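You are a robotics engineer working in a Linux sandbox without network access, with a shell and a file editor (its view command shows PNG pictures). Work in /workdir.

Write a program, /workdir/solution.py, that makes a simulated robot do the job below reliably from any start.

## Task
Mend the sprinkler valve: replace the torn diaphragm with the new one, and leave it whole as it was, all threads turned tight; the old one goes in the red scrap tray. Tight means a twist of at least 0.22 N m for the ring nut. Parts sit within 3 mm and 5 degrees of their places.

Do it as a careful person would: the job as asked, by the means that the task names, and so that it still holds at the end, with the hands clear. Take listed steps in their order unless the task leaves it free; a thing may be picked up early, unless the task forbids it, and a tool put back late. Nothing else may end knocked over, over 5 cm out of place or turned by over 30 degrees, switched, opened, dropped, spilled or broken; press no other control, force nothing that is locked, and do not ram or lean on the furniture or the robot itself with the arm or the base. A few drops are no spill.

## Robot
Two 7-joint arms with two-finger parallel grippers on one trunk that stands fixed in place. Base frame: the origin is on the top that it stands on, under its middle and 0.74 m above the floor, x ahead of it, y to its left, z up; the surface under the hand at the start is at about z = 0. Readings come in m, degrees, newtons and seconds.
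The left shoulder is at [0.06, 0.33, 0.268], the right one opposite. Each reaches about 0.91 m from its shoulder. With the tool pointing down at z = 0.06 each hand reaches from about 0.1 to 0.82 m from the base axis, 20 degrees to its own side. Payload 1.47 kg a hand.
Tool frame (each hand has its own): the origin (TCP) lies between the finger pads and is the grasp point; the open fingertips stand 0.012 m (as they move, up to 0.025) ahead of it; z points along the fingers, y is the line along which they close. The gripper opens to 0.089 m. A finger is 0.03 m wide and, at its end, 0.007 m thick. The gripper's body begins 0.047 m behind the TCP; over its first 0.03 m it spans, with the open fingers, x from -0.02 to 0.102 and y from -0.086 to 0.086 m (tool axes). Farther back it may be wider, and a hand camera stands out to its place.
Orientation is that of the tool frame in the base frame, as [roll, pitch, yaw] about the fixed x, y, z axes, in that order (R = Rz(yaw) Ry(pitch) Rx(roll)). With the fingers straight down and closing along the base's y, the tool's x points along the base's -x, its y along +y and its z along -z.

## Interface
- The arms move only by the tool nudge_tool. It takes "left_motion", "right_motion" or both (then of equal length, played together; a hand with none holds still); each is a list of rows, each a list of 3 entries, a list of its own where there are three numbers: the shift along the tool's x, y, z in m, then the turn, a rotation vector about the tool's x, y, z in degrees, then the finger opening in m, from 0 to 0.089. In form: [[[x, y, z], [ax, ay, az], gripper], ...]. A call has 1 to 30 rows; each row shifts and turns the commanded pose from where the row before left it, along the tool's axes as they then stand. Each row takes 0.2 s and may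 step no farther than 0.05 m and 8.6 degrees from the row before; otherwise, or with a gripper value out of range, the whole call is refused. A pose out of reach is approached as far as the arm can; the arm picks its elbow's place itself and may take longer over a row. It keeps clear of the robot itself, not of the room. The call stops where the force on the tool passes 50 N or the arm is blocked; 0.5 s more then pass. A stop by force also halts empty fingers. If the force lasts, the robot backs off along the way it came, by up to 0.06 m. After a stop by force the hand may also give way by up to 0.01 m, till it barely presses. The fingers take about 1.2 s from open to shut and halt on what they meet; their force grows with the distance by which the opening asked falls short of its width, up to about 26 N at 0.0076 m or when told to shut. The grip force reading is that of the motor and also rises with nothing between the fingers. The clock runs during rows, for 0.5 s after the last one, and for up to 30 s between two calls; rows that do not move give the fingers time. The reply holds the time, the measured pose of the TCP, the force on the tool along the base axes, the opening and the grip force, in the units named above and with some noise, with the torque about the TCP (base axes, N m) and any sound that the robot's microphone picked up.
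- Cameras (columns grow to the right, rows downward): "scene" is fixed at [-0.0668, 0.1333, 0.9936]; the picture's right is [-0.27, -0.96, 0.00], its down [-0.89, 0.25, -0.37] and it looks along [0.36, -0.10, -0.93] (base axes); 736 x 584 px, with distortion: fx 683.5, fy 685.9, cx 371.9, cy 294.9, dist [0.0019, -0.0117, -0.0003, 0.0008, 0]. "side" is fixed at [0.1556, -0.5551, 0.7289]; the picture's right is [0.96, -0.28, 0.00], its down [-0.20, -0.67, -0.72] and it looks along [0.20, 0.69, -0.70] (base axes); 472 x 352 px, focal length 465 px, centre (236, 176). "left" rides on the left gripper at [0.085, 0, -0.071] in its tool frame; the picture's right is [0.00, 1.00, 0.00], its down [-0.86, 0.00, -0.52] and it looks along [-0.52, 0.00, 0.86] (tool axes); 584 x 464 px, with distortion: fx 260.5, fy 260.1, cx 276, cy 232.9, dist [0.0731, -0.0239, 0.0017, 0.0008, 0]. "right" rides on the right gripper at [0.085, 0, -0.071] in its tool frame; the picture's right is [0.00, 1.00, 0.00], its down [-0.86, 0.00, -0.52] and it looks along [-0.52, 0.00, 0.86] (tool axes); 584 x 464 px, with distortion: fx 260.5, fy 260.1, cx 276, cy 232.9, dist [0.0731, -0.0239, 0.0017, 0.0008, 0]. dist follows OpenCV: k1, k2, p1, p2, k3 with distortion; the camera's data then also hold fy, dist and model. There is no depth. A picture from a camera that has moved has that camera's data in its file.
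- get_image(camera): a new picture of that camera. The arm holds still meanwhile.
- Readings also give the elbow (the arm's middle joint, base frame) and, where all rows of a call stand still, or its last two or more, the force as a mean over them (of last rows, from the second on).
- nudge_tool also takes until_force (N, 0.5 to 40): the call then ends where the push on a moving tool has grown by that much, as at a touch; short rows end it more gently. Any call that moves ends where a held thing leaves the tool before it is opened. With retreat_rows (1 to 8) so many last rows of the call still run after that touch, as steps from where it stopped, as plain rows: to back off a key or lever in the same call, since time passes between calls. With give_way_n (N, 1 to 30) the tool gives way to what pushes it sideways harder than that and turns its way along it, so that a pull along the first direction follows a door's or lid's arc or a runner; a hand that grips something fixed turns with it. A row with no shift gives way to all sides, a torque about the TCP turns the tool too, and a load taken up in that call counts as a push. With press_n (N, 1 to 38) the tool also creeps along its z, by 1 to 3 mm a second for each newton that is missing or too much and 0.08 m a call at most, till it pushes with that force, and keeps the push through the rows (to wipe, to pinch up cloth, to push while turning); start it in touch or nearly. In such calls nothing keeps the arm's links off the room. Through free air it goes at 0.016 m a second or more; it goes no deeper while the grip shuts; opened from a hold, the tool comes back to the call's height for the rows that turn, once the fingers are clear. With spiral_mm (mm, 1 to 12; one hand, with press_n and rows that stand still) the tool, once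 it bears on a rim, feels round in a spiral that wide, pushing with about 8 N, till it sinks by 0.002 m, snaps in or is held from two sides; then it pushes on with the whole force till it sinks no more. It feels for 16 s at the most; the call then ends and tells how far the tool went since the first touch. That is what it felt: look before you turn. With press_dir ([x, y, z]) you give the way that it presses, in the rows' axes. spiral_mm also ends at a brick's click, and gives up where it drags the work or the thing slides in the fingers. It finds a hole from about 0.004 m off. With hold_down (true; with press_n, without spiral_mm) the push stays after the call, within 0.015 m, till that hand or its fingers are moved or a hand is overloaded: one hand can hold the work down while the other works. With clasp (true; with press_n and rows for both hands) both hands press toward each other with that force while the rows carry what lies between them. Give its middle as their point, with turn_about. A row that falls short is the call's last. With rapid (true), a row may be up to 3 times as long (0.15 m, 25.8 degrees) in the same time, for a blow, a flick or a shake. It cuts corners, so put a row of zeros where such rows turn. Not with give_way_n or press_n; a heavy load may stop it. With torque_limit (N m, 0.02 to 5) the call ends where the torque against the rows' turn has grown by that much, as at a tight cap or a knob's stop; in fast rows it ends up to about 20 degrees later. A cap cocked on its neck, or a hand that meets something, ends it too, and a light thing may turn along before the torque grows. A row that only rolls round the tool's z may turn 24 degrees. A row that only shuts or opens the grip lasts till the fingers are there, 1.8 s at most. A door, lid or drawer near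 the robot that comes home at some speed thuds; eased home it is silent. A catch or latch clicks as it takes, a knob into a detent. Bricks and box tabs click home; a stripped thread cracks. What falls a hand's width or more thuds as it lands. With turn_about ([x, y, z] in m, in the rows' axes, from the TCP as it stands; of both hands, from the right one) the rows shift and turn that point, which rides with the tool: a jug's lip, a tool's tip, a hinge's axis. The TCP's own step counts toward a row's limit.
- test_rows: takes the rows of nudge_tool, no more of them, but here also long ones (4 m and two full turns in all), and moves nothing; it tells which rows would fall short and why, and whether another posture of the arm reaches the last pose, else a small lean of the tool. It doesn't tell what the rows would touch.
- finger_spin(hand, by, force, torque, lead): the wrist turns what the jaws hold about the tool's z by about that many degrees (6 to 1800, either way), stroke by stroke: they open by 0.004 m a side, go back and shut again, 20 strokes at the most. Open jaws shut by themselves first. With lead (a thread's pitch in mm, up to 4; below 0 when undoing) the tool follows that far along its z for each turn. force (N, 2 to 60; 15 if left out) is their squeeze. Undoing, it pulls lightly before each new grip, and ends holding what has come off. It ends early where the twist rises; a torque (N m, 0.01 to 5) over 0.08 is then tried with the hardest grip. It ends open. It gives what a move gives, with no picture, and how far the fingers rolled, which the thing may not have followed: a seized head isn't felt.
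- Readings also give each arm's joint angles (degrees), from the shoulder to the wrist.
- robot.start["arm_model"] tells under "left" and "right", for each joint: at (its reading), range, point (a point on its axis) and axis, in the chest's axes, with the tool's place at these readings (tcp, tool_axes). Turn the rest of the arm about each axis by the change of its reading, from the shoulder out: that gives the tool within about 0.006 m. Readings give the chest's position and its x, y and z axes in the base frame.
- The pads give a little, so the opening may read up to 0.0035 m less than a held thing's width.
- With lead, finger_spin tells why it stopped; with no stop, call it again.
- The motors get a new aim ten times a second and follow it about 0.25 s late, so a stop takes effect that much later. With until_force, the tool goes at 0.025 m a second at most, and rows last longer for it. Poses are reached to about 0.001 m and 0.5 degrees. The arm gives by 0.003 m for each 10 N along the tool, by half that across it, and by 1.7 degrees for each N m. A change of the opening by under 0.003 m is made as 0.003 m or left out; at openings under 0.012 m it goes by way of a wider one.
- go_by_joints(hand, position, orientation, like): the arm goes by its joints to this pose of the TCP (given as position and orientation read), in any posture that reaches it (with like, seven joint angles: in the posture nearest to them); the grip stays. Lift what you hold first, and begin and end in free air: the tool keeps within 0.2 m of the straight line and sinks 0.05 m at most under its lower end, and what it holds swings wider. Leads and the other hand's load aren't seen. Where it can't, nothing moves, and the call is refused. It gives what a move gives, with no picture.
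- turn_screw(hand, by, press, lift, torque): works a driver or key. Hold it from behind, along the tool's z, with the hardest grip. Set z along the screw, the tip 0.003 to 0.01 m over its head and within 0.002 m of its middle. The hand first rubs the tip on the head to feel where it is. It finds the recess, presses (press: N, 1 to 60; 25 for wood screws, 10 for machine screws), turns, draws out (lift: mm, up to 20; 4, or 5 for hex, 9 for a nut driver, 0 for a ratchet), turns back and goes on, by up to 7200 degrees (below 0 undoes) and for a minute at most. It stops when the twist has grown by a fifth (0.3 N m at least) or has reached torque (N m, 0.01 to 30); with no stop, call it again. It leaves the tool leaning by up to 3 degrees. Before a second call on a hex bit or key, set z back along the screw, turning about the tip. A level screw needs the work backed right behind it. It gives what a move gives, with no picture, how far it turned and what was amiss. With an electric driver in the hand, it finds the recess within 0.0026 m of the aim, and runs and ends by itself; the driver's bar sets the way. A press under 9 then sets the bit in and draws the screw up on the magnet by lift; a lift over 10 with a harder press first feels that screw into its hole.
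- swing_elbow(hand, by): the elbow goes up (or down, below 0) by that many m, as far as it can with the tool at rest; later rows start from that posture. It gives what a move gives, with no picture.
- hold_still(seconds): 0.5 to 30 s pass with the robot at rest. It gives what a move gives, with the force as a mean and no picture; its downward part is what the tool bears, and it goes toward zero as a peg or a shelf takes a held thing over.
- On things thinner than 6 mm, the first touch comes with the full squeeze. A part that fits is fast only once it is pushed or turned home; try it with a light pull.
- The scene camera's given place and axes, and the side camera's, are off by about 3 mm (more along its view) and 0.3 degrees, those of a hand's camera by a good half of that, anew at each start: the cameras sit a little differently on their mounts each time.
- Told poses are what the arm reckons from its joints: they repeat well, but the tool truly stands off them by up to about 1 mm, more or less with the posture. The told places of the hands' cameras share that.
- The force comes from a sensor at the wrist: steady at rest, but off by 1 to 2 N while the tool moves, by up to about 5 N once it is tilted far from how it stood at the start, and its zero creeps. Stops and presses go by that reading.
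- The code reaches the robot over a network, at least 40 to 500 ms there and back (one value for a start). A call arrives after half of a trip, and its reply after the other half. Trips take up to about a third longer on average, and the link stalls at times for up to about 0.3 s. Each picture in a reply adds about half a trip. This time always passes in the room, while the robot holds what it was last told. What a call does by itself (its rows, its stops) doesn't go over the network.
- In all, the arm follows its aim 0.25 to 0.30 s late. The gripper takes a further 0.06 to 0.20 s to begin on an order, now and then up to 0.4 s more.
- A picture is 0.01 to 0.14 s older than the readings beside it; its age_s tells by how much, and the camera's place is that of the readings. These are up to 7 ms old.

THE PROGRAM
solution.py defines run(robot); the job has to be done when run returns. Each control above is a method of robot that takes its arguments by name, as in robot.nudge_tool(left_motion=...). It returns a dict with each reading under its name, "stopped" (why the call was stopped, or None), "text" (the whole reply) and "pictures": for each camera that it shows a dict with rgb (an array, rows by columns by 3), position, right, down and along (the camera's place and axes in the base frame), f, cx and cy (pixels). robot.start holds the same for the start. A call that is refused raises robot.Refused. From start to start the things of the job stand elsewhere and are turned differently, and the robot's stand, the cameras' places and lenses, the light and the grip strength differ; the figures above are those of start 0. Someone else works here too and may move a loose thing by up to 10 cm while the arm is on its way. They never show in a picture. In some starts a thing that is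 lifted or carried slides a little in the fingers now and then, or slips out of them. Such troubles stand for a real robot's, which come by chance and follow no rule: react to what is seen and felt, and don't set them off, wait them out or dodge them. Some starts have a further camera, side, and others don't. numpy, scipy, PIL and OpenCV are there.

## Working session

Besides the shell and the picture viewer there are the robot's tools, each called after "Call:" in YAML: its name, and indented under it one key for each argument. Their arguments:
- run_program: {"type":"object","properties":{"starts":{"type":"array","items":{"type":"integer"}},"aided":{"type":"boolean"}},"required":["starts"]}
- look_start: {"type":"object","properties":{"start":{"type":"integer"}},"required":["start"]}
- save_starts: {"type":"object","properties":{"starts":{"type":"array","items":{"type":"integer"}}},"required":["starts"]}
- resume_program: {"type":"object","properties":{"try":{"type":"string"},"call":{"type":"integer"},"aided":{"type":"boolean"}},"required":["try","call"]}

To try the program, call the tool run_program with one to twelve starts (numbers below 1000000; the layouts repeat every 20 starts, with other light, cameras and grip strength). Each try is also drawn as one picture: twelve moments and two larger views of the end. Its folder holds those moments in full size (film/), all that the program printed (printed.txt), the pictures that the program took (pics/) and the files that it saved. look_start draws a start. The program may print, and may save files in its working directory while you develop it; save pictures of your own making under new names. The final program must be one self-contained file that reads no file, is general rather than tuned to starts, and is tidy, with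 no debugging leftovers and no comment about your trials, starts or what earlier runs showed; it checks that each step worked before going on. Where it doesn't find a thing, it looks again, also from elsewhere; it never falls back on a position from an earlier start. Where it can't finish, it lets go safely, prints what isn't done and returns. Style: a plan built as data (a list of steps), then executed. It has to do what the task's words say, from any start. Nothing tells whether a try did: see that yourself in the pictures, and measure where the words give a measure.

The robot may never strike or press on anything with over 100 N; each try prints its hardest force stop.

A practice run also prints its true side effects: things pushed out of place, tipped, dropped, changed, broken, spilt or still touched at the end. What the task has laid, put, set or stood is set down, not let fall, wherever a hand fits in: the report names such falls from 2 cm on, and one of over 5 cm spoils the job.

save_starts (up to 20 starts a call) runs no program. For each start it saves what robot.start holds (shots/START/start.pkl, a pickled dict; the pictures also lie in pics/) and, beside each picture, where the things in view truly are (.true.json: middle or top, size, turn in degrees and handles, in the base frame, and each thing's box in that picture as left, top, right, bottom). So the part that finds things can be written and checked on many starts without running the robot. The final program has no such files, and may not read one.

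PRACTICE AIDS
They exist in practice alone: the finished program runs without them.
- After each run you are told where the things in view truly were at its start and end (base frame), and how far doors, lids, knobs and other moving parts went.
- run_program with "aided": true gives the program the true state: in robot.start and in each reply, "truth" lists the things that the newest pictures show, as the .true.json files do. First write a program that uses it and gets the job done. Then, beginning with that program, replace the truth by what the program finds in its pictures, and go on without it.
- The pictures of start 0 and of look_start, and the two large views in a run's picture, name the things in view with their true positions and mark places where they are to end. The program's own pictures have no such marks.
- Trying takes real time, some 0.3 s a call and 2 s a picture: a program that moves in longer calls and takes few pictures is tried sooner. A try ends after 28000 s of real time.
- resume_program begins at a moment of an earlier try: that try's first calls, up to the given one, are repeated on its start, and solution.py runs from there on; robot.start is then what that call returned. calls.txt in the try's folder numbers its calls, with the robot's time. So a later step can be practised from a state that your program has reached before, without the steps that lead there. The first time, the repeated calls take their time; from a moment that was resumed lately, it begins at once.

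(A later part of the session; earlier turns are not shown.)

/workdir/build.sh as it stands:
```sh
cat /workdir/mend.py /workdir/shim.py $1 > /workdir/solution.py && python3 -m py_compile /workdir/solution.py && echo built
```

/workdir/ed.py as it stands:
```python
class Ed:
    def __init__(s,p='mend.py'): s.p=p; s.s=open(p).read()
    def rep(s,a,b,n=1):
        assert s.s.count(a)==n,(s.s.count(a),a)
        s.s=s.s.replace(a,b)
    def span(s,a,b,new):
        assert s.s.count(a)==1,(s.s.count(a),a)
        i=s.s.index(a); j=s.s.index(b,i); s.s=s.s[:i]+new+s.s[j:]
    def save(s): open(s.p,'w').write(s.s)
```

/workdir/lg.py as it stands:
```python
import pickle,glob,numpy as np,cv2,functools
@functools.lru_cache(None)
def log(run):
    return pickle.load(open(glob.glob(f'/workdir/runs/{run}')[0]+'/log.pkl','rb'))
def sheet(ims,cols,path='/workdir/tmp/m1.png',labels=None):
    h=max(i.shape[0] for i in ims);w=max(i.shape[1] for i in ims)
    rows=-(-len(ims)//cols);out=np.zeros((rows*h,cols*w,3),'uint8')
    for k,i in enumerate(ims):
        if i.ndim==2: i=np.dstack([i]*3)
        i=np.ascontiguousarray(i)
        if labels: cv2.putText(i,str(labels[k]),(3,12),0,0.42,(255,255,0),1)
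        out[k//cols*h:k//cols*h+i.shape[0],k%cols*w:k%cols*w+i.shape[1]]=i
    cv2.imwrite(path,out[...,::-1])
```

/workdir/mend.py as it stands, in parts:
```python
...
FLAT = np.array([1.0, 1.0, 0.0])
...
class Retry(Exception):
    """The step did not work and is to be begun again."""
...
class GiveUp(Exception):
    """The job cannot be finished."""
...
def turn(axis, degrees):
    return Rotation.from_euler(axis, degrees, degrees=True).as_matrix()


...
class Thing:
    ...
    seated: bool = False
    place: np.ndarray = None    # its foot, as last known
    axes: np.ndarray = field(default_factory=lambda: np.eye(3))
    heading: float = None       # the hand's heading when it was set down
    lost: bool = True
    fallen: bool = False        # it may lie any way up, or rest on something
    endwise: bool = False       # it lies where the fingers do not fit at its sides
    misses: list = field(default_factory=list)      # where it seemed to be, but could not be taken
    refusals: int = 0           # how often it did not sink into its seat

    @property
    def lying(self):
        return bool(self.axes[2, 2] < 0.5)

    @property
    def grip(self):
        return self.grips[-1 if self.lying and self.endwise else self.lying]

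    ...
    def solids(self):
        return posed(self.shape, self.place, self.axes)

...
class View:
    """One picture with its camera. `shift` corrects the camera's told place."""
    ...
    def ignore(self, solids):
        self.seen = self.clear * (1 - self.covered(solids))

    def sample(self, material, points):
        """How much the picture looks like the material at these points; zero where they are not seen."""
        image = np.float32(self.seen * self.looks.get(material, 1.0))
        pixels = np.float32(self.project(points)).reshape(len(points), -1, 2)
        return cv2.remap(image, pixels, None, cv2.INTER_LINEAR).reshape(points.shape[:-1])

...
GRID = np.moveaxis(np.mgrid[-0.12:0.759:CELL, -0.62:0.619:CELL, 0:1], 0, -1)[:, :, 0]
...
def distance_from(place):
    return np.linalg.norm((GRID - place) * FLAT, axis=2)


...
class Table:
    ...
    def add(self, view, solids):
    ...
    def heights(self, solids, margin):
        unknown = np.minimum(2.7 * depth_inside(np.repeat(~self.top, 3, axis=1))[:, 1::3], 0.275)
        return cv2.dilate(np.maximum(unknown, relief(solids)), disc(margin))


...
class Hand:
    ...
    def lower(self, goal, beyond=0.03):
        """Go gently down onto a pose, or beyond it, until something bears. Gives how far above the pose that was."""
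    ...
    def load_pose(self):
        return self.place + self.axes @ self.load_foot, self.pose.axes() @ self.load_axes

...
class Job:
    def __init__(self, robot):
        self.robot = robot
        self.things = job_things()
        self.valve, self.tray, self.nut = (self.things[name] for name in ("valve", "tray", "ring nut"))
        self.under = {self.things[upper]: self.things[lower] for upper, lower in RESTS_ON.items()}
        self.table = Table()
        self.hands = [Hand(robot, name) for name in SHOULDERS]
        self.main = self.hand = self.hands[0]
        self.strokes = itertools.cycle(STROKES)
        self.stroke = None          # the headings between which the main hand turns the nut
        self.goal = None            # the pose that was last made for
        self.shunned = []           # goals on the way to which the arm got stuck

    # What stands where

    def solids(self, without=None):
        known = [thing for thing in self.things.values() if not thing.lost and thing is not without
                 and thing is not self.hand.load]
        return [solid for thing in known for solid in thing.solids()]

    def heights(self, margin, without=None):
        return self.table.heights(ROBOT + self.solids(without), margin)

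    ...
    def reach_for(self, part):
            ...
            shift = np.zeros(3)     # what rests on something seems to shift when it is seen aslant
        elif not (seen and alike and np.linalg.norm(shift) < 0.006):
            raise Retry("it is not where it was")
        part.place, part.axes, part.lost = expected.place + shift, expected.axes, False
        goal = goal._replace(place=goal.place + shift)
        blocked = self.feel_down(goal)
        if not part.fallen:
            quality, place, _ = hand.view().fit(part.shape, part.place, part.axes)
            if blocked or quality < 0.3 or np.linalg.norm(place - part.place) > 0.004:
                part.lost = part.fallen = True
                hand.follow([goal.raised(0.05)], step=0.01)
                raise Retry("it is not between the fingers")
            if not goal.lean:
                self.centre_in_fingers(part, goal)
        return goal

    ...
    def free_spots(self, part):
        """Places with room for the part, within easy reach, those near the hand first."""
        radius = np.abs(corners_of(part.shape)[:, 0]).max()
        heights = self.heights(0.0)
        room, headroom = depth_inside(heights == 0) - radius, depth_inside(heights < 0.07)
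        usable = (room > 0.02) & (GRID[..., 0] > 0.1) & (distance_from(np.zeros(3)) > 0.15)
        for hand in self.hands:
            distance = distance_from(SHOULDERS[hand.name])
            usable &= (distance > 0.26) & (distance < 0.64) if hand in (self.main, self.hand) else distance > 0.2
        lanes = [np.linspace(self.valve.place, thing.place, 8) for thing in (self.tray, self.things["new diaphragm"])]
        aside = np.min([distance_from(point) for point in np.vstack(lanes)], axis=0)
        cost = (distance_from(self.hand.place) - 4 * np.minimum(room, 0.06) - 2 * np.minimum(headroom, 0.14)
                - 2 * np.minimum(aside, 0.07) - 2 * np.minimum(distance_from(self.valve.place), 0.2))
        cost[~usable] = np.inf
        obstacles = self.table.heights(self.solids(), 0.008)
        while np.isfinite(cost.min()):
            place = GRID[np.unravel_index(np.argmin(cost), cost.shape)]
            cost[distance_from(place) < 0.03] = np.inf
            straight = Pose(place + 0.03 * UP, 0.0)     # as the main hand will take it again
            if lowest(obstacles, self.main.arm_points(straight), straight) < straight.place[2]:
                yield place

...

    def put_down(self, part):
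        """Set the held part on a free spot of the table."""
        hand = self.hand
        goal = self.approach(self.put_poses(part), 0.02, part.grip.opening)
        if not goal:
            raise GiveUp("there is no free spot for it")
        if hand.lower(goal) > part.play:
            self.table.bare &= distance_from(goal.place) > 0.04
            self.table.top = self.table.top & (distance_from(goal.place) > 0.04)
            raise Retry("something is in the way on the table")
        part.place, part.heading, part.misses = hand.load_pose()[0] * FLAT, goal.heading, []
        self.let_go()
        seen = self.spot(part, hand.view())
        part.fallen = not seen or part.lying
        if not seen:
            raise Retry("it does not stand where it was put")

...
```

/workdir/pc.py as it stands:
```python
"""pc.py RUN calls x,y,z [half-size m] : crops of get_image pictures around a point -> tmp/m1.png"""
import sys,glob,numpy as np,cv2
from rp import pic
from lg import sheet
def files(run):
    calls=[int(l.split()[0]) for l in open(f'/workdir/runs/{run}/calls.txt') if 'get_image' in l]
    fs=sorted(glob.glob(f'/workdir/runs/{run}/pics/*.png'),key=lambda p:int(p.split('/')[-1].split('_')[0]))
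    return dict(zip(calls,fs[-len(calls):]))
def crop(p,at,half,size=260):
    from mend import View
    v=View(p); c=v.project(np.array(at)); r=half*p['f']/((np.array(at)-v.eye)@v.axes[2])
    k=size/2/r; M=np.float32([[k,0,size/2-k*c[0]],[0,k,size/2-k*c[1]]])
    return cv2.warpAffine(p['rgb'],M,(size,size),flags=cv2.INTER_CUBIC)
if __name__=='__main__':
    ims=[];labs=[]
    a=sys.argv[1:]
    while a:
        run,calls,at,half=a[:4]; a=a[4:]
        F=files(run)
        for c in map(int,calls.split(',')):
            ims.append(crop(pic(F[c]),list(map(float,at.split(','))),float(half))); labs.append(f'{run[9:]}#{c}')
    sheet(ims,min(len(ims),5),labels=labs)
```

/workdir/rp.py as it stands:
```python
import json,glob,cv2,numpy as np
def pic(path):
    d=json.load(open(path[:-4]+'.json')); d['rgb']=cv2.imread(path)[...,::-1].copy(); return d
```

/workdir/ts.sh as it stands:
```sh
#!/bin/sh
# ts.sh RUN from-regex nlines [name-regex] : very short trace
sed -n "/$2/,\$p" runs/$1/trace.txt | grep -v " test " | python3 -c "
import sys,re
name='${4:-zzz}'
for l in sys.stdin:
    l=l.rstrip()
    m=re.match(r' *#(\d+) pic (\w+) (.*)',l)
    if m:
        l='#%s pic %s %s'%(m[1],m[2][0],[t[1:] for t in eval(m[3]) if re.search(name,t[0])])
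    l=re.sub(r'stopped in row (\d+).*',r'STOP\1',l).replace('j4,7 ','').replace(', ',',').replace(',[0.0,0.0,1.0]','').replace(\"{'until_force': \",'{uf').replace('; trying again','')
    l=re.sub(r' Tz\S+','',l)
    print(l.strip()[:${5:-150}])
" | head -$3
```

```bash
cd /workdir && cat > e36.py <<'EOF'
from ed import Ed
e = Ed()
e.rep('''    refusals: int = 0           # how often it did not sink into its seat
''', '''    doubts: int = 0             # how often it did not show between the fingers
    refusals: int = 0           # how often it did not sink into its seat
''')
e.rep('''            if blocked or quality < 0.3 or np.linalg.norm(place - part.place) > 0.004:
                part.lost = part.fallen = True
''', '''            if blocked or part.doubts < 2 and (quality < 0.3 or np.linalg.norm(place - part.place) > 0.006):
                part.doubts += 1
                part.lost = part.fallen = True
''')
e.rep('''        self.shunned = []           # goals on the way to which the arm got stuck
''', '''        self.shunned = []           # goals on the way to which the arm got stuck
        self.occupied = []          # spots of the table that turned out not to be free
''')
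e.rep('''        cost[~usable] = np.inf
''', '''        cost += sum(distance_from(place) < 0.09 for place in self.occupied)
        cost[~usable] = np.inf
''')
e.rep('''    def put_down(self, part):
''', '''    def sees_intruder(self, part):
        """Whether the tray or the new diaphragm shows under the held part, where the table was bare before."""
        view = self.hand.view()
        view.ignore(self.solids())
        ground = GRID[(distance_from(self.hand.load_pose()[0]) < 0.055) & (self.heights(0.012) == 0)]
        return any(np.sum(view.sample(colour, ground) > 0.6) > 8 for colour in {"red", "blue"} - {part.colour})

    def put_down(self, part):
''')
e.rep('''        if hand.lower(goal) > part.play:
            self.table.bare &= distance_from(goal.place) > 0.04
            self.table.top = self.table.top & (distance_from(goal.place) > 0.04)
''', '''        if self.sees_intruder(part) or hand.lower(goal) > part.play:
            self.occupied.append(goal.place)
''')
e.save()
EOF
python3 e36.py && sh build.sh && awk 'length > 120' mend.py | wc -l
python3 - <<'EOF'
import numpy as np, mend
from pc import files
from rp import pic
F=files('045_start172')
for c in (76,):
    v=mend.View(pic(F[c]))
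    g=mend.GRID[mend.distance_from(np.array([0.3366,0.068,0]))<0.055]
    print([(k,int(np.sum(v.sample(k,g)>0.6))) for k in ('red','blue')])
try: print(v.sample('red',g[:0]).shape)
except Exception as e: print('empty ->',type(e),str(e)[:80])
EOF
cat inject3.py | head -50
```

```text
built
0
[('red', 0), ('blue', 64)]
empty -> <class 'ValueError'> cannot reshape array of size 0 into shape (0,newaxis,2)


# ---- practice only: let a part fall back into its seat, noticed only some way farther on
import random
_state = dict(done=set(), step=None, rng=None)
_travel, _do0 = Hand.travel, Job.do
def _do(self, *a):
    _state['step'] = a
    return _do0(self, *a)
Job.do = _do
class _Dropper:
    def __init__(s, robot, hand, far): s.robot, s.hand, s.far, s.Refused = robot, hand, far, robot.Refused
    def __getattr__(s, name): return getattr(s.robot, name)
    def nudge_tool(s, **k):
        key = s.hand.name + '_motion'; rows = [list(r) for r in k[key]]
        w = min(0.089, s.hand.width + 0.008)
        s.robot.nudge_tool(**{key: [[[0, 0, 0], [0, 0, 0], w]]})
        out, run = [], np.zeros(3)
        for r in rows:
            out.append([r[0], r[1], w]); run += r[0]
            if np.linalg.norm(run[:2]) > s.far: break
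        s.robot.nudge_tool(**{key: out})
        r = dict(s.robot.nudge_tool(**{key: [[[0, 0, 0], [0, 0, 0], 0.0]]})); r['stopped'] = 'test drop'
        print('DROP', _state['step'], 'at', r[s.hand.name + '_position'])
        return r
def _travel2(self, route):
    if _state['rng'] is None: _state['rng'] = random.Random(str(self.robot.start['left_position']))
    if self.load and _state['step'] not in _state['done'] and _state['step'][0] in ('set_aside', 'scrap'):
        _state['done'].add(_state['step'])
        if _state['rng'].random() < 0.6:
            real = self.robot; self.robot = _Dropper(real, self, _state['rng'].choice([0.03, 0.07]))
            try: return _travel(self, route)
            finally: self.robot = real
    return _travel(self, route)
Hand.travel = _travel2
```

```bash
cd /workdir && cat > inject4.py <<'EOF'


# ---- practice only: the new diaphragm is believed elsewhere, and each part is first carried to where it stands
import random
_state = dict(done=set(), true=None)
_survey, _spots = Job.survey, Job.free_spots
def _survey2(self):
    _survey(self)
    new = self.things["new diaphragm"]
    _state["true"] = new.place.copy()
    away = (new.place - self.valve.place) * FLAT
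    new.place = new.place + 0.09 * turn("z", 90 * random.Random(1).choice([-1])) @ away / np.linalg.norm(away)
def _spots2(self, part):
    if part not in _state["done"] and part.colour in ("grey", "green", "coil"):
        _state["done"].add(part)
        rng = random.Random(str(self.robot.start["left_position"]) + part.colour)
        off = np.array([rng.uniform(-0.02, 0.02), rng.uniform(-0.02, 0.02), 0])
        print("FORCED", part.colour, off.round(3))
        yield _state["true"] + off
    yield from _spots(self, part)
Job.survey, Job.free_spots = _survey2, _spots2
EOF
sh build.sh inject4.py
```

```text
built
```

Call:
run_program:
  starts: [152,4,9,15]
  aided: true

```text
start 152: the program ran to its end; ended at 425 s after 195 calls; force stops 0; side effects: none; picture: runs/046_start152/film.png
truly, at the start (base frame, m): new diaphragm middle [0.327, 0.154, 0.014], turned -153.0 degrees; valve bonnet middle [0.23, 0.22, 0.107], turned -90.0 degrees; ring nut middle [0.23, 0.22, 0.082], turned -90.0 degrees; red scrap tray top [0.29, -0.05, 0.004], turned -90.0 degrees; leaflet middle [0.513, 0.301, 0.133], turned -86.0 degrees; red scrap tray middle [0.29, -0.05, 0.013], turned -90.0 degrees
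truly, at the end (base frame, m): new diaphragm middle [0.23, 0.221, 0.084], turned -130.0 degrees; valve spring middle [0.23, 0.221, 0.087], turned -118.0 degrees; valve bonnet middle [0.119, 0.239, 0.018], turned 143.0 degrees; ring nut middle [0.428, -0.039, 0.01], turned -65.0 degrees; torn diaphragm middle [0.291, -0.048, 0.018], turned -90.0 degrees; red scrap tray top [0.29, -0.05, 0.004], turned -90.0 degrees; leaflet middle [0.513, 0.301, 0.133], turned -86.0 degrees
FORCED grey [ 0.011 -0.012  0.   ]
set aside ring nut: something is in the way on the table; trying again
FORCED green [-0.018  0.019  0.   ]
FORCED coil [-0.005 -0.     0.   ]
insert new diaphragm: it is not where it was; trying again
insert new diaphragm: it did not sink into its seat; trying again
insert bonnet: it is not where it was; trying again
Stopped at 'insert bonnet': it is nowhere to be seen.
Not done: insert bonnet, screw on ring nut, withdraw.

start 4: the program ran to its end; ended at 402 s after 197 calls; force stops 0; side effects: none; picture: runs/046_start4/film.png
truly, at the start (base frame, m): new diaphragm middle [0.143, 0.032, 0.014], turned -53.0 degrees; valve bonnet middle [0.23, 0.07, 0.107], turned -90.0 degrees; ring nut middle [0.23, 0.07, 0.082], turned -90.0 degrees; red scrap tray top [0.171, -0.208, 0.004], turned 108.0 degrees; leaflet middle [0.451, -0.006, 0.133], turned -108.0 degrees; red scrap tray middle [0.171, -0.208, 0.013], turned 108.0 degrees
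truly, at the end (base frame, m): new diaphragm middle [0.23, 0.07, 0.084], turned -53.0 degrees; valve bonnet middle [0.23, 0.07, 0.107], turned -91.0 degrees; ring nut middle [0.23, 0.07, 0.082], turned 134.0 degrees; torn diaphragm middle [0.171, -0.207, 0.018], turned -90.0 degrees; red scrap tray top [0.171, -0.209, 0.004], turned 108.0 degrees; leaflet middle [0.451, -0.006, 0.133], turned -108.0 degrees; red scrap tray middle [0.171, -0.209, 0.013], turned 108.0 degrees
FORCED grey [ 0.019 -0.012  0.   ]
FORCED green [-0.005 -0.001  0.   ]
set aside bonnet: something is in the way on the table; trying again
FORCED coil [-0.016 -0.006  0.   ]
set aside spring: something is in the way on the table; trying again
insert new diaphragm: it is not where it was; trying again
The valve is mended and tight, and the torn diaphragm is in the scrap tray.

start 9: the program ran to its end; ended at 489 s after 224 calls; force stops 0; side effects: none; picture: runs/046_start9/film.png
truly, at the start (base frame, m): new diaphragm middle [0.171, -0.042, 0.014], turned 89.0 degrees; valve bonnet middle [0.28, 0.12, 0.107], turned -90.0 degrees; ring nut middle [0.28, 0.12, 0.082], turned -90.0 degrees; red scrap tray top [0.225, -0.16, 0.004], turned -175.0 degrees; leaflet middle [0.556, 0.007, 0.133], turned -90.0 degrees; red scrap tray middle [0.225, -0.16, 0.013], turned -175.0 degrees
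truly, at the end (base frame, m): new diaphragm middle [0.281, 0.12, 0.084], turned 88.0 degrees; valve bonnet middle [0.28, 0.12, 0.107], turned -92.0 degrees; ring nut middle [0.28, 0.12, 0.082], turned 54.0 degrees; torn diaphragm middle [0.225, -0.16, 0.018], turned -85.0 degrees; red scrap tray top [0.225, -0.16, 0.004], turned -175.0 degrees; leaflet middle [0.556, 0.007, 0.133], turned -90.0 degrees; red scrap tray middle [0.225, -0.16, 0.013], turned -175.0 degrees
FORCED grey [-0.001 -0.01   0.   ]
set aside ring nut: something is in the way on the table; trying again
FORCED green [0.013 0.013 0.   ]
set aside bonnet: it slipped out of the fingers; trying again
set aside bonnet: the fingers did not get hold of it; trying again
FORCED coil [0.009 0.005 0.   ]
set aside spring: something is in the way on the table; trying again
insert new diaphragm: it is not where it was; trying again
The valve is mended and tight, and the torn diaphragm is in the scrap tray.

start 15: the program ran to its end; ended at 596 s after 287 calls; force stops 0; side effects: none; picture: runs/046_start15/film.png
truly, at the start (base frame, m): new diaphragm middle [0.147, 0.031, 0.014], turned 69.0 degrees; valve bonnet middle [0.23, 0.07, 0.107], turned -90.0 degrees; ring nut middle [0.23, 0.07, 0.082], turned -90.0 degrees; red scrap tray top [0.186, -0.182, 0.004], turned -153.0 degrees; leaflet middle [0.472, -0.028, 0.133], turned -100.0 degrees; red scrap tray middle [0.186, -0.182, 0.013], turned -153.0 degrees
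truly, at the end (base frame, m): new diaphragm middle [0.23, 0.07, 0.084], turned 70.0 degrees; valve bonnet middle [0.23, 0.07, 0.107], turned -87.0 degrees; ring nut middle [0.23, 0.07, 0.082], turned -124.0 degrees; torn diaphragm middle [0.185, -0.181, 0.018], turned -90.0 degrees; red scrap tray top [0.186, -0.183, 0.004], turned -153.0 degrees; leaflet middle [0.472, -0.028, 0.133], turned -100.0 degrees; red scrap tray middle [0.186, -0.183, 0.013], turned -153.0 degrees
FORCED grey [ 0.008 -0.015  0.   ]
set aside ring nut: it does not stand where it was put; trying again
set aside ring nut: the fingers did not get hold of it; trying again
FORCED green [-0.016 -0.019  0.   ]
set aside bonnet: something is in the way on the table; trying again
FORCED coil [-0.009 -0.013  0.   ]
set aside spring: something is in the way on the table; trying again
insert new diaphragm: it is not where it was; trying again
screw on ring nut: the arm did not get where it was sent; trying again
screw on ring nut: it slipped out of the fingers; trying again
screw on ring nut: it has to be taken anew, straight and by the main hand; trying again
The valve is mended and tight, and the torn diaphragm is in the scrap tray.
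```

```bash
cd /workdir && sh ts.sh 046_start152 "STEP ('set_aside', 'bonnet" 22 bonnet 170; echo ...; sh ts.sh 046_start152 "STEP ('insert', 'new" 130 bonnet 150 | grep -v search | cut -c1-140
```

```text
STEP ('set_aside','bonnet') call 69 t 162.0
#71 t168 r 20r  p[0.2307,0.2209,0.1781] w0.0421 F[0.0,0.5,-0.1] [94,-81]
approach ('right',[0.23,0.2201,0.138],170,97,0.0)
#72 t172 r 12r {uf5} p[0.2307,0.2201,0.1376] w0.0421 F[0.0,0.6,0.0] [98,-80]
#73 t173 r 1r  p[0.2307,0.2199,0.1375] w0.0237 F[0.0,0.4,0.0] [98,-80]
#74 t175 r 4r {uf40} p[0.2304,0.22,0.1523] w0.0237 F[0.2,0.5,-1.1] [97,-80]
FORCED green [-0.018  0.019  0.   ]
#76 t179 r 11r  p[0.3049,0.17,0.0914] w0.0237 F[0.0,0.6,-0.9] [105,-88]
approach ('right',[0.3044,0.1698,0.0627],170,106,0.0)
#77 pic r [([0.304,0.17,0.06],0)]
#78 t182 r 26r {uf4} p[0.3044,0.1708,0.0665] w0.0237 F[0.2,0.1,0.5] [105,-86] STOP12
#79 t184 r 19r {uf4} p[0.3046,0.1704,0.0665] w0.0237 F[0.0,0.5,0.6] [105,-86] STOP5
lower ('gap 3.8','xy err',[0.2,0.6],'foot',[0.8,0.0,62.5])
#80 t186 r 1r  p[0.3046,0.1703,0.0665] w0.0416 F[0.1,0.7,0.1] [106,-86]
#81 t188 r 3r  p[0.3044,0.1698,0.1118] w0.0416 F[0.0,0.9,-0.2] [104,-89]
#82 pic r [([0.301,0.173,0.034],7)]
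search green [('0.70',[0.301,0.173,0.0])]
spot ('bonnet',True,[0.3008,0.1728,0.0])
STEP ('set_aside','spring') call 82 t 187.5
#84 t192 r 11r  p[0.2303,0.2197,0.1432] w0.0317 F[0.0,0.6,0.1] [97,-80]
approach ('right',[0.23,0.2201,0.1093],170,97,0.0)
#85 t195 r 10r {uf5} p[0.2303,0.2205,0.1086] w0.0317 F[-0.3,0.6,0.1] [99,-79]
...
STEP ('insert','new diaphragm') call 108 t 239.8
approach None
#110 t247 r 29r  p[0.2798,0.0729,0.0959] w0.0265 F[0.1,0.5,0.0] [127,72]
approach ('right',[0.2788,0.0728,0.0374],-25,-87,20)
#111 pic r [([0.301,0.173,0.034],7)]
spot ('new diaphragm',True,[0.3328,0.1498,0.0])
insert new diaphragm: it is not where it was
#113 t251 r 9r  p[0.3333,0.1495,0.1047] w0.0265 F[0.4,0.8,-0.2] [107,98]
approach ('right',[0.3328,0.1498,0.0389],-25,-85,0)
#114 pic r [([0.301,0.173,0.034],7)]
spot ('new diaphragm',True,[0.3303,0.1486,0.0])
#115 t256 r 18r {uf5} p[0.3303,0.1488,0.0398] w0.0265 F[0.3,1.1,1.7] [109,102]
#116 pic r [([0.303,0.176,0.034],9)]
fit Q0.48 [0.3265,0.1513,0.0] shift [-3.8,2.7,0.0]
#117 t259 r 1r  p[0.3313,0.1496,0.0401] w0.0083 F[1.9,2.4,3.0] [109,102]
#118 t260 r 3r {uf40} p[0.3308,0.1484,0.0539] w0.0083 F[0.4,0.8,-1.3] [109,101]
#120 t265 r 15r  p[0.2303,0.2195,0.1417] w0.0083 F[0.6,0.8,-1.2] [98,110]
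approach ('right',[0.2304,0.22,0.1103],-25,-98,0.0)
#121 t268 r 17r {uf4} p[0.2311,0.2207,0.1181] w0.0083 F[0.2,0.6,0.8] [99,111] STOP11
#122 t270 r 10r {uf4} p[0.2307,0.2202,0.1183] w0.0083 F[0.3,0.3,1.1] [99,111] STOP5
lower ('gap 8.0','xy err',[0.3,0.2],'foot',[-0.4,0.0,40.1])
#123 t288 r 2r {'press_n': 8,'spiral_mm': 4} p[0.2264,0.2231,0.1136] w0.0083 F[1.0,0.6,6.5] [98,108]  ['the right tool went since the first 
#124 t290 r 8r  p[0.2266,0.2219,0.1453] w0.0083 F[0.6,0.8,-0.3] [97,108]
#126 t295 r 15r  p[0.1047,0.1308,0.0666] w0.0083 F[0.3,0.9,-0.3] [129,119]
approach ('right',[0.1044,0.1318,0.0403],-22,-107,0.0)
#127 pic r [([0.119,0.239,0.018],103)]
#128 t298 r 26r {uf4} p[0.1046,0.1319,0.0425] w0.0083 F[0.3,0.5,0.2] [129,122] STOP11
#129 t300 r 19r {uf4} p[0.1044,0.1319,0.0425] w0.0083 F[0.1,0.8,0.0] [129,122] STOP5
lower ('gap 2.2','xy err',[0.0,0.1],'foot',[-0.4,0.0,40.1])
#130 t302 r 1r  p[0.1045,0.1319,0.0424] w0.0265 F[0.1,0.9,-0.2] [129,122]
#131 t303 r 3r  p[0.1044,0.1313,0.0872] w0.0265 F[0.2,0.7,-0.5] [129,117]
#132 pic r [([0.119,0.239,0.018],103)]
spot ('new diaphragm',True,[0.1081,0.1295,0.0])
insert new diaphragm: it did not sink into its seat
#134 t306 r 6r  p[0.1085,0.1292,0.0894] w0.0265 F[0.2,0.7,-0.1] [129,116]
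approach ('right',[0.1081,0.1295,0.0389],-22,-106,0)
#135 pic r [([0.119,0.239,0.018],103)]
spot ('new diaphragm',True,[0.1083,0.1296,0.0])
#136 t311 r 14r {uf5} p[0.1087,0.1295,0.0379] w0.0265 F[0.3,0.8,0.0] [129,122]
#137 pic r [([0.119,0.239,0.018],103)]
fit Q0.62 [0.1077,0.1297,0.0] shift [-0.5,0.1,0.0]
#139 t314 r 6r {'torque_limit': 1.0} p[0.1089,0.1295,0.0388] w0.0265 F[0.4,0.3,-0.2] [128,42]
#140 t316 r 1r  p[0.1087,0.1293,0.0389] w0.0083 F[0.3,0.8,-0.1] [128,42]
#141 t317 r 1r  p[0.1087,0.1294,0.0389] w0.0265 F[0.3,0.6,-0.2] [128,42]
#142 t319 r 6r {'torque_limit': 1.0} p[0.1084,0.1298,0.0386] w0.0265 F[0.2,0.6,-0.5] [129,122]
#143 t321 r 1r  p[0.108,0.1293,0.0387] w0.0083 F[0.3,0.7,-0.3] [130,122]
#144 t322 r 3r {uf40} p[0.1081,0.1292,0.0536] w0.0083 F[0.4,0.7,-0.2] [130,120]
#146 t327 r 15r  p[0.2289,0.2207,0.1409] w0.0083 F[0.0,0.7,-0.2] [98,107]
approach ('right',[0.2293,0.2204,0.1089],-22,-95,0.0)
#147 t331 r 16r {uf4} p[0.229,0.2208,0.1085] w0.0083 F[0.2,1.0,0.4] [100,109] STOP14
lower ('gap -0.4','xy err',[-0.3,0.4],'foot',[0.8,-0.0,38.7])
#148 t332 r 1r  p[0.229,0.2208,0.1084] w0.0265 F[0.3,0.7,0.1] [100,109]
#149 t334 r 3r  p[0.2288,0.2209,0.1534] w0.0265 F[0.2,0.8,-0.5] [97,107]
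STEP ('insert','spring') call 149 t 333.8
#151 t340 r 26r  p[0.1727,0.016,0.0884] w0.0325 F[0.3,0.7,0.0] [149,-81]
approach ('right',[0.1724,0.0158,0.0353],140,68,0)
#152 pic r [([0.119,0.239,0.018],103)]
spot ('spring',True,[0.1723,0.0157,0.0])
#153 t345 r 15r {uf5} p[0.172,0.0148,0.0346] w0.0325 F[0.6,0.9,-0.4] [151,-56]
#154 pic r [([0.119,0.239,0.018],103)]
fit Q0.79 [0.174,0.0144,0.0] shift [1.7,-1.3,0.0]
#156 t348 r 6r {'torque_limit': 1.0} p[0.1723,0.0154,0.0356] w0.0325 F[0.5,0.5,-0.4] [151,29]
#157 t350 r 1r  p[0.1723,0.0156,0.0357] w0.0156 F[0.5,0.8,-0.1] [151,29]
#158 t351 r 1r  p[0.1723,0.0156,0.0357] w0.0320 F[0.5,0.8,-0.2] [151,29]
#159 t354 r 6r {'torque_limit': 1.0} p[0.172,0.0158,0.0354] w0.0320 F[0.4,0.6,-0.3] [150,-56]
#160 t355 r 1r  p[0.172,0.0158,0.0353] w0.0156 F[0.4,0.9,-0.2] [150,-55]
#161 t357 r 3r {uf40} p[0.1726,0.0159,0.0506] w0.0156 F[0.3,0.8,-0.6] [151,-65]
#165 t362 r 16r  p[0.23,0.2204,0.1512] w0.0156 F[0.2,0.8,-0.5] [96,-48]
approach ('right',[0.2298,0.2204,0.11],140,67,0.0)
#166 t366 r 18r {uf4} p[0.2296,0.2209,0.1089] w0.0156 F[0.2,0.6,-0.1] [98,-46] STOP17
lower ('gap -1.1','xy err',[-0.2,0.5],'foot',[-0.4,0.0,35.3])
#167 t368 r 1r  p[0.2296,0.2209,0.1089] w0.0320 F[0.4,0.8,-0.4] [98,-46]
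#168 t370 r 3r  p[0.2295,0.2207,0.1542] w0.0320 F[0.3,0.6,-0.5] [96,-48]
STEP ('insert','bonnet') call 168 t 369.5
#170 t373 r 10r  p[0.301,0.1733,0.113] w0.0421 F[0.2,0.8,-0.5] [103,-83]
approach ('right',[0.3008,0.1728,0.063],170,106,0)
#171 pic r [([0.119,0.239,0.018],103)]
spot ('bonnet',False,[0.3008,0.1728,0.0])
insert bonnet: it is not where it was
#173 t377 r 10r  p[0.301,0.1726,0.2391] w0.0889 F[0.4,0.6,-0.4] [93,-89]
approach ('right',[0.3008,0.1728,0.24],170,106,0.0)
#174 pic r [([0.119,0.239,0.018],103)]
spot ('bonnet',False,[0.3008,0.1728,0.0])
#176 t385 r 30r  p[0.3011,0.1726,0.2203] w0.0889 F[0.1,0.8,-0.1] [97,119]
#177 t387 r 5r  p[0.3011,0.1724,0.2404] w0.0889 F[0.2,0.8,-0.5] [94,138]
approach ('right',[0.3008,0.1728,0.24],-70,-134,0.0)
#178 pic r [([0.119,0.239,0.018],103)]
spot ('bonnet',False,[0.3008,0.1728,0.0])
#180 t393 r 20r  p[0.301,0.1724,0.2405] w0.0889 F[0.3,0.7,-0.5] [94,23]
approach ('right',[0.3008,0.1728,0.24],50,-14,0.0)
#181 pic r [([0.119,0.239,0.018],103)]
spot ('bonnet',False,[0.3008,0.1728,0.0])
#183 t398 r 14r  p[0.4209,0.1727,0.3597] w0.0889 F[0.1,0.8,-0.4] [42,12]
approach ('right',[0.4208,0.1728,0.36],50,-4,0.0)
#184 pic r [([0.119,0.239,0.018],103)]
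spot ('bonnet',False,[0.3008,0.1728,0.0])
#186 t406 r 30r  p[0.2542,0.2696,0.3241] w0.0889 F[0.6,0.6,-0.2] [48,-77]
#187 t408 r 4r  p[0.2424,0.2753,0.3536] w0.0889 F[0.0,0.7,-0.3] [20,-89]
approach ('right',[0.2408,0.2768,0.36],170,97,0.0)
#188 pic r [([0.119,0.239,0.018],103)]
spot ('bonnet',False,[0.3008,0.1728,0.0])
#190 t416 r 30r  p[0.239,0.0844,0.3019] w0.0889 F[0.4,1.0,-0.5] [111,115]
#191 t418 r 5r  p[0.2386,0.0676,0.3565] w0.0889 F[0.0,0.9,-0.3] [104,133]
approach ('right',[0.2408,0.0689,0.36],-70,-136,0.0)
#192 pic r [([0.119,0.239,0.018],103)]
spot ('bonnet',False,[0.3008,0.1728,0.0])
#193 t423 r 18r  p[0.2728,-0.5022,0.3967] w0.0889 F[0.1,0.6,-0.2] [120,115]
#194 pic s [([0.119,0.239,0.018],103)]
spot ('bonnet',False,[0.3008,0.1728,0.0])
STEP ('empty_hand',) call 194 t 422.9
STEP ('clear_hand',) call 194 t 422.9
#195 t425 r 1r  p[0.273,-0.5017,0.3966] w0.0889 F[0.0,0.8,-0.3] [120,115]
Stopped at 'insert bonnet': it is nowhere to be seen.
Not done: insert bonnet,screw on ring nut,withdraw.Exception ignored on flushing sys.stdout:
BrokenPipeError: [Errno 32] Broken pipe
```

```bash
cd /workdir && sh ts.sh 046_start15 "STEP ('set_aside', 'ring" 34 "nut|phragm" 200; echo ...; sh ts.sh 046_start15 "STEP ('screw_on" 34 "nut" 170;  sh ts.sh 046_start4 "STEP ('set_aside', 'ring" 8 "nut|phragm" 200
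```

```text
STEP ('set_aside','ring nut') call 56 t 122.0
FORCED grey [ 0.008 -0.015  0.   ]
#58 t126 l 18r  p[0.1589,0.0161,0.0592] w0.0589 F[-0.2,0.4,-0.2] [157,60]
approach ('left',[0.1591,0.0163,0.0265],-5,68,0.0)
#59 pic l [([0.147,0.031,0.014],0),([0.159,0.016,0.043],1)]
#60 t129 l 27r {uf4} p[0.1593,0.0163,0.0418] w0.0589 F[-0.2,0.1,-0.2] [158,64] STOP7
#61 t130 l 24r {uf4} p[0.1595,0.0157,0.0409] w0.0589 F[0.2,0.2,-0.2] [158,64] STOP4
lower ('gap 14.4','xy err',[0.4,-0.6],'foot',[-0.0,0.0,26.3])
#62 t131 l 1r  p[0.1595,0.0158,0.0409] w0.0749 F[0.2,0.1,0.0] [158,64]
#63 t133 l 3r  p[0.1584,0.0164,0.0864] w0.0749 F[0.1,0.3,-0.3] [156,57]
#64 pic l [([0.147,0.031,0.014],0),([0.151,0.012,0.017],16)]
search grey [('0.44',[0.147,0.01,0.0],[0.0,-0.0,1.0])]
spot ('ring nut',False,[0.1594,0.0158,0.0])
set aside ring nut: it does not stand where it was put
#66 t136 l 11r  p[0.23,0.0704,0.1366] w0.0749 F[-0.1,0.1,-0.1] [156,41]
approach ('left',[0.2298,0.0704,0.1063],-5,52,0.0)
#67 t138 l 9r {uf5} p[0.2298,0.0706,0.1064] w0.0749 F[-0.2,0.1,-0.2] [158,42]
#68 t141 l 1r  p[0.2298,0.0706,0.1065] w0.0467 F[0.1,-0.1,0.1] [158,42]
#69 t142 l 1r  p[0.2297,0.0706,0.1065] w0.0752 F[-0.1,0.2,0.0] [158,42]
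#70 t144 l 5r  p[0.23,0.0709,0.1562] w0.0752 F[0.1,0.3,0.1] [154,41]
set aside ring nut: the fingers did not get hold of it
#72 t146 l 8r  p[0.2303,0.0704,0.2399] w0.0888 F[0.3,0.2,-0.1] [144,41]
approach ('left',[0.2298,0.0704,0.24],-5,52,0.0)
#73 pic l [([0.147,0.031,0.014],0),([0.151,0.012,0.017],16)]
search grey [('0.65',[0.146,0.012,0.0]),('0.55',[0.162,0.02,0.029],[-0.7,-0.7,0.0]),('0.55',[0.162,0.02,0.029],[-0.7,-0.7,0.0])]
spot ('ring nut',True,[0.1458,0.0115,0.0])
#75 t151 l 12r  p[0.1458,0.0109,0.0833] w0.0749 F[0.0,0.2,0.0] [156,58]
approach ('left',[0.1458,0.0115,0.0263],-5,70,0)
#76 pic l [([0.147,0.031,0.014],0),([0.151,0.012,0.017],16)]
search grey [('0.46',[0.147,0.01,0.0]),('0.43',[0.165,0.015,0.029],[-1.0,-0.2,0.0]),('0.43',[0.165,0.015,0.029],[-1.0,-0.2,0.0])]
spot ('ring nut',True,[0.1475,0.0102,0.0])
#77 t156 l 16r {uf5} p[0.1451,0.0112,0.0267] w0.0749 F[-0.1,0.0,0.0] [158,70]
#78 t158 l 1r  p[0.1451,0.011,0.0271] w0.0611 F[-0.4,0.3,0.6] [158,70]
#79 t159 l 3r {uf12} p[0.1454,0.0114,0.0419] w0.0611 F[0.1,0.1,-0.4] [158,64]
...
STEP ('screw_on','ring nut') call 179 t 324.9
#181 t330 l 17r  p[0.3355,0.2781,0.0829] w0.0749 F[-0.5,-0.1,0.3] [164,33]
approach ('left',[0.3352,0.279,0.0263],-5,6,0)
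#182 pic l [([0.336,0.279,0.01],0)]
search grey [('0.76',[0.335,0.279,0.0],[0.0,-0.0,1.0])]
spot ('ring nut',True,[0.335,0.2788,0.0])
#183 t334 l 16r {uf5} p[0.3351,0.279,0.0254] w0.0749 F[-0.5,0.1,0.4] [166,29]
#184 pic l [([0.336,0.279,0.01],0)]
fit Q0.56 [0.3341,0.2789,0.0] shift [-0.9,0.1,0.0]
#186 t336 l 6r {'torque_limit': 1.0} p[0.3351,0.2786,0.0262] w0.0749 F[-0.6,-0.1,0.4] [163,-47]
#187 t338 l 1r  p[0.335,0.2785,0.0262] w0.0589 F[-0.3,-0.2,0.8] [164,-46]
#188 t339 l 1r  p[0.3349,0.2785,0.0262] w0.0749 F[-0.3,0.3,0.4] [164,-46]
#189 t341 l 6r {'torque_limit': 1.0} p[0.3353,0.2787,0.0264] w0.0749 F[-0.6,0.1,0.1] [166,31]
#190 t343 l 1r  p[0.3354,0.2784,0.0265] w0.0589 F[-0.3,-0.4,0.7] [166,30]
#191 t345 l 4r {uf40} p[0.3351,0.2789,0.0411] w0.0589 F[-0.4,-0.3,0.0] [165,32]
#193 t350 l 20r  p[0.2306,0.0702,0.1822] w0.0589 F[-0.5,-0.1,0.6] [151,67]
approach ('left',[0.2302,0.0703,0.1067],-5,52,0.0)
#194 t354 l 26r {uf4} p[0.2307,0.0702,0.1121] w0.0589 F[-0.1,-0.1,1.0] [158,66] STOP21
#195 t356 l 9r {uf4} p[0.2307,0.0702,0.1121] w0.0589 F[-0.4,-0.2,0.9] [158,66] STOP5
lower ('gap 5.4','xy err',[0.5,-0.1],'foot',[-0.4,-0.0,26.5])
#196 t373 l 2r {'press_n': 8,'spiral_mm': 4} p[0.2308,0.0701,0.1092] w0.0589 F[3.5,8.0,11.2] [158,62]  ['the left tool went since the first touch: [0.0001,-0.0001,-0.0029
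#197 t375 l 7r  p[0.2285,0.0703,0.1361] w0.0400 F[-0.2,0.5,0.5] [156,62] STOP7
#198 t376 l 1r  p[0.2286,0.0702,0.1366] w0.0237 F[-0.6,0.1,1.3] [156,62]
screw on ring nut: the arm did not get where it was sent
#199 t377 l 30r {uf6} p[0.2282,0.0708,0.1444] w0.0237 F[-0.8,0.0,-0.7] [155,62] STOP4
#201 t379 l 21r  p[0.237,0.0704,0.1825] w0.0000 F[-0.6,0.1,0.4] [151,61] STOP4
#202 t380 l 1r  p[0.2371,0.0703,0.1825] w0.0000 F[-0.7,0.0,0.2] [151,61]
screw on ring nut: it slipped out of the fingers
#204 t383 l 7r  p[0.2295,0.0706,0.1374] w0.0749 F[-0.4,0.2,0.6] [156,62]
approach ('left',[0.2298,0.0704,0.1063],-7,49,0.0)
#205 t386 l 9r {uf5} p[0.2299,0.07,0.1065] w0.0749 F[-0.5,0.1,0.4] [158,61]
#206 t388 l 1r  p[0.2299,0.0702,0.1067] w0.0589 F[-0.5,0.1,0.9] [158,61]
#207 t389 l 3r {uf12} p[0.2299,0.0702,0.1067] w0.0589 F[-0.5,0.1,0.4] [158,60] STOP3
#208 t390 l 1r  p[0.2299,0.0702,0.1066] w0.0749 F[-0.3,0.1,0.5] [158,60]
STEP ('set_aside','ring nut') call 57 t 123.8
FORCED grey [ 0.019 -0.012  0.   ]
#59 t129 l 22r  p[0.3463,0.3044,0.0566] w0.0588 F[-0.2,-0.4,-0.3] [165,61]
approach ('left',[0.348,0.304,0.0265],56,61,0.0)
#60 pic l [([0.143,0.032,0.014],0),([0.345,0.304,0.04],1)]
#61 t133 l 27r {uf4} p[0.3476,0.3045,0.0261] w0.0588 F[0.0,-0.4,0.7] [166,61] STOP15
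lower ('gap -0.4','xy err',[-0.4,0.5],'foot',[0.0,0.0,26.3])
#62 t134 l 1r  p[0.3476,0.3045,0.0261] w0.0749 F[0.1,-0.1,0.0] [166,61]Traceback (most recent call last):
  File "<string>", line 11, in <module>
    print(l.strip()[:200])
    ~~~~~^^^^^^^^^^^^^^^^^
BrokenPipeError: [Errno 32] Broken pipe
Exception ignored on flushing sys.stdout:
BrokenPipeError: [Errno 32] Broken pipe
```

```bash
cd /workdir && python3 pc.py 046_start152 127,174,178,181,188,194 0.119,0.239,0.018 0.1; grep -A1 -E "#(174|178|181|184|188|192|194) pic" runs/046_start152/trace.txt | grep search | cut -c1-200
```

```text
    search green []
    search green [('0.31', [0.098, 0.234, 0.0], [0.0, 0.0, 1.0])]
    search green [('0.28', [0.09, 0.231, 0.0], [0.0, 0.0, 1.0]), ('0.22', [0.153, 0.254, 0.0], [0.0, 0.0, 1.0])]
    search green [('0.30', [0.091, 0.232, 0.0], [0.0, 0.0, 1.0]), ('0.20', [0.57, 0.101, 0.0], [0.0, 0.0, 1.0])]
    search green [('0.27', [0.098, 0.225, 0.0], [0.0, 0.0, 1.0]), ('0.20', [0.129, 0.254, 0.0], [0.0, 0.0, 1.0])]
    search green [('0.44', [0.102, 0.235, 0.0], [0.0, 0.0, 1.0])]
    search green [('0.31', [0.104, 0.23, 0.0], [0.0, 0.0, 1.0]), ('0.27', [0.124, 0.24, 0.0], [0.0, 0.0, 1.0])]
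```

View /workdir/tmp/m1.png

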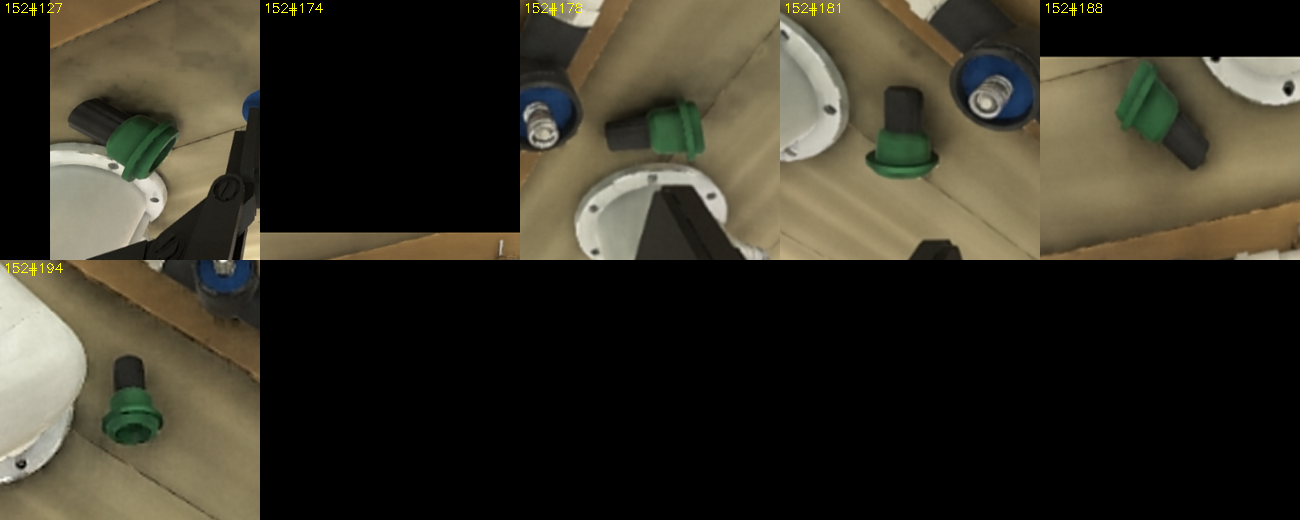

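```bash
cd /workdir && cat > e37.py <<'EOF'
from ed import Ed
e = Ed()
e.rep('''            raise GiveUp("it is nowhere to be seen")
''', '''            if thing.fallen or not thing.grips:
                raise GiveUp("it is nowhere to be seen")
            thing.fallen = True
            raise Retry("it is not seen standing, and may have been knocked over")
''')
e.save()
EOF
python3 e37.py && cp mend.py old_mend_047.py && cp mend.py solution.py && python3 -m py_compile solution.py && awk 'length > 120' mend.py | wc -l
```

```text
0
```

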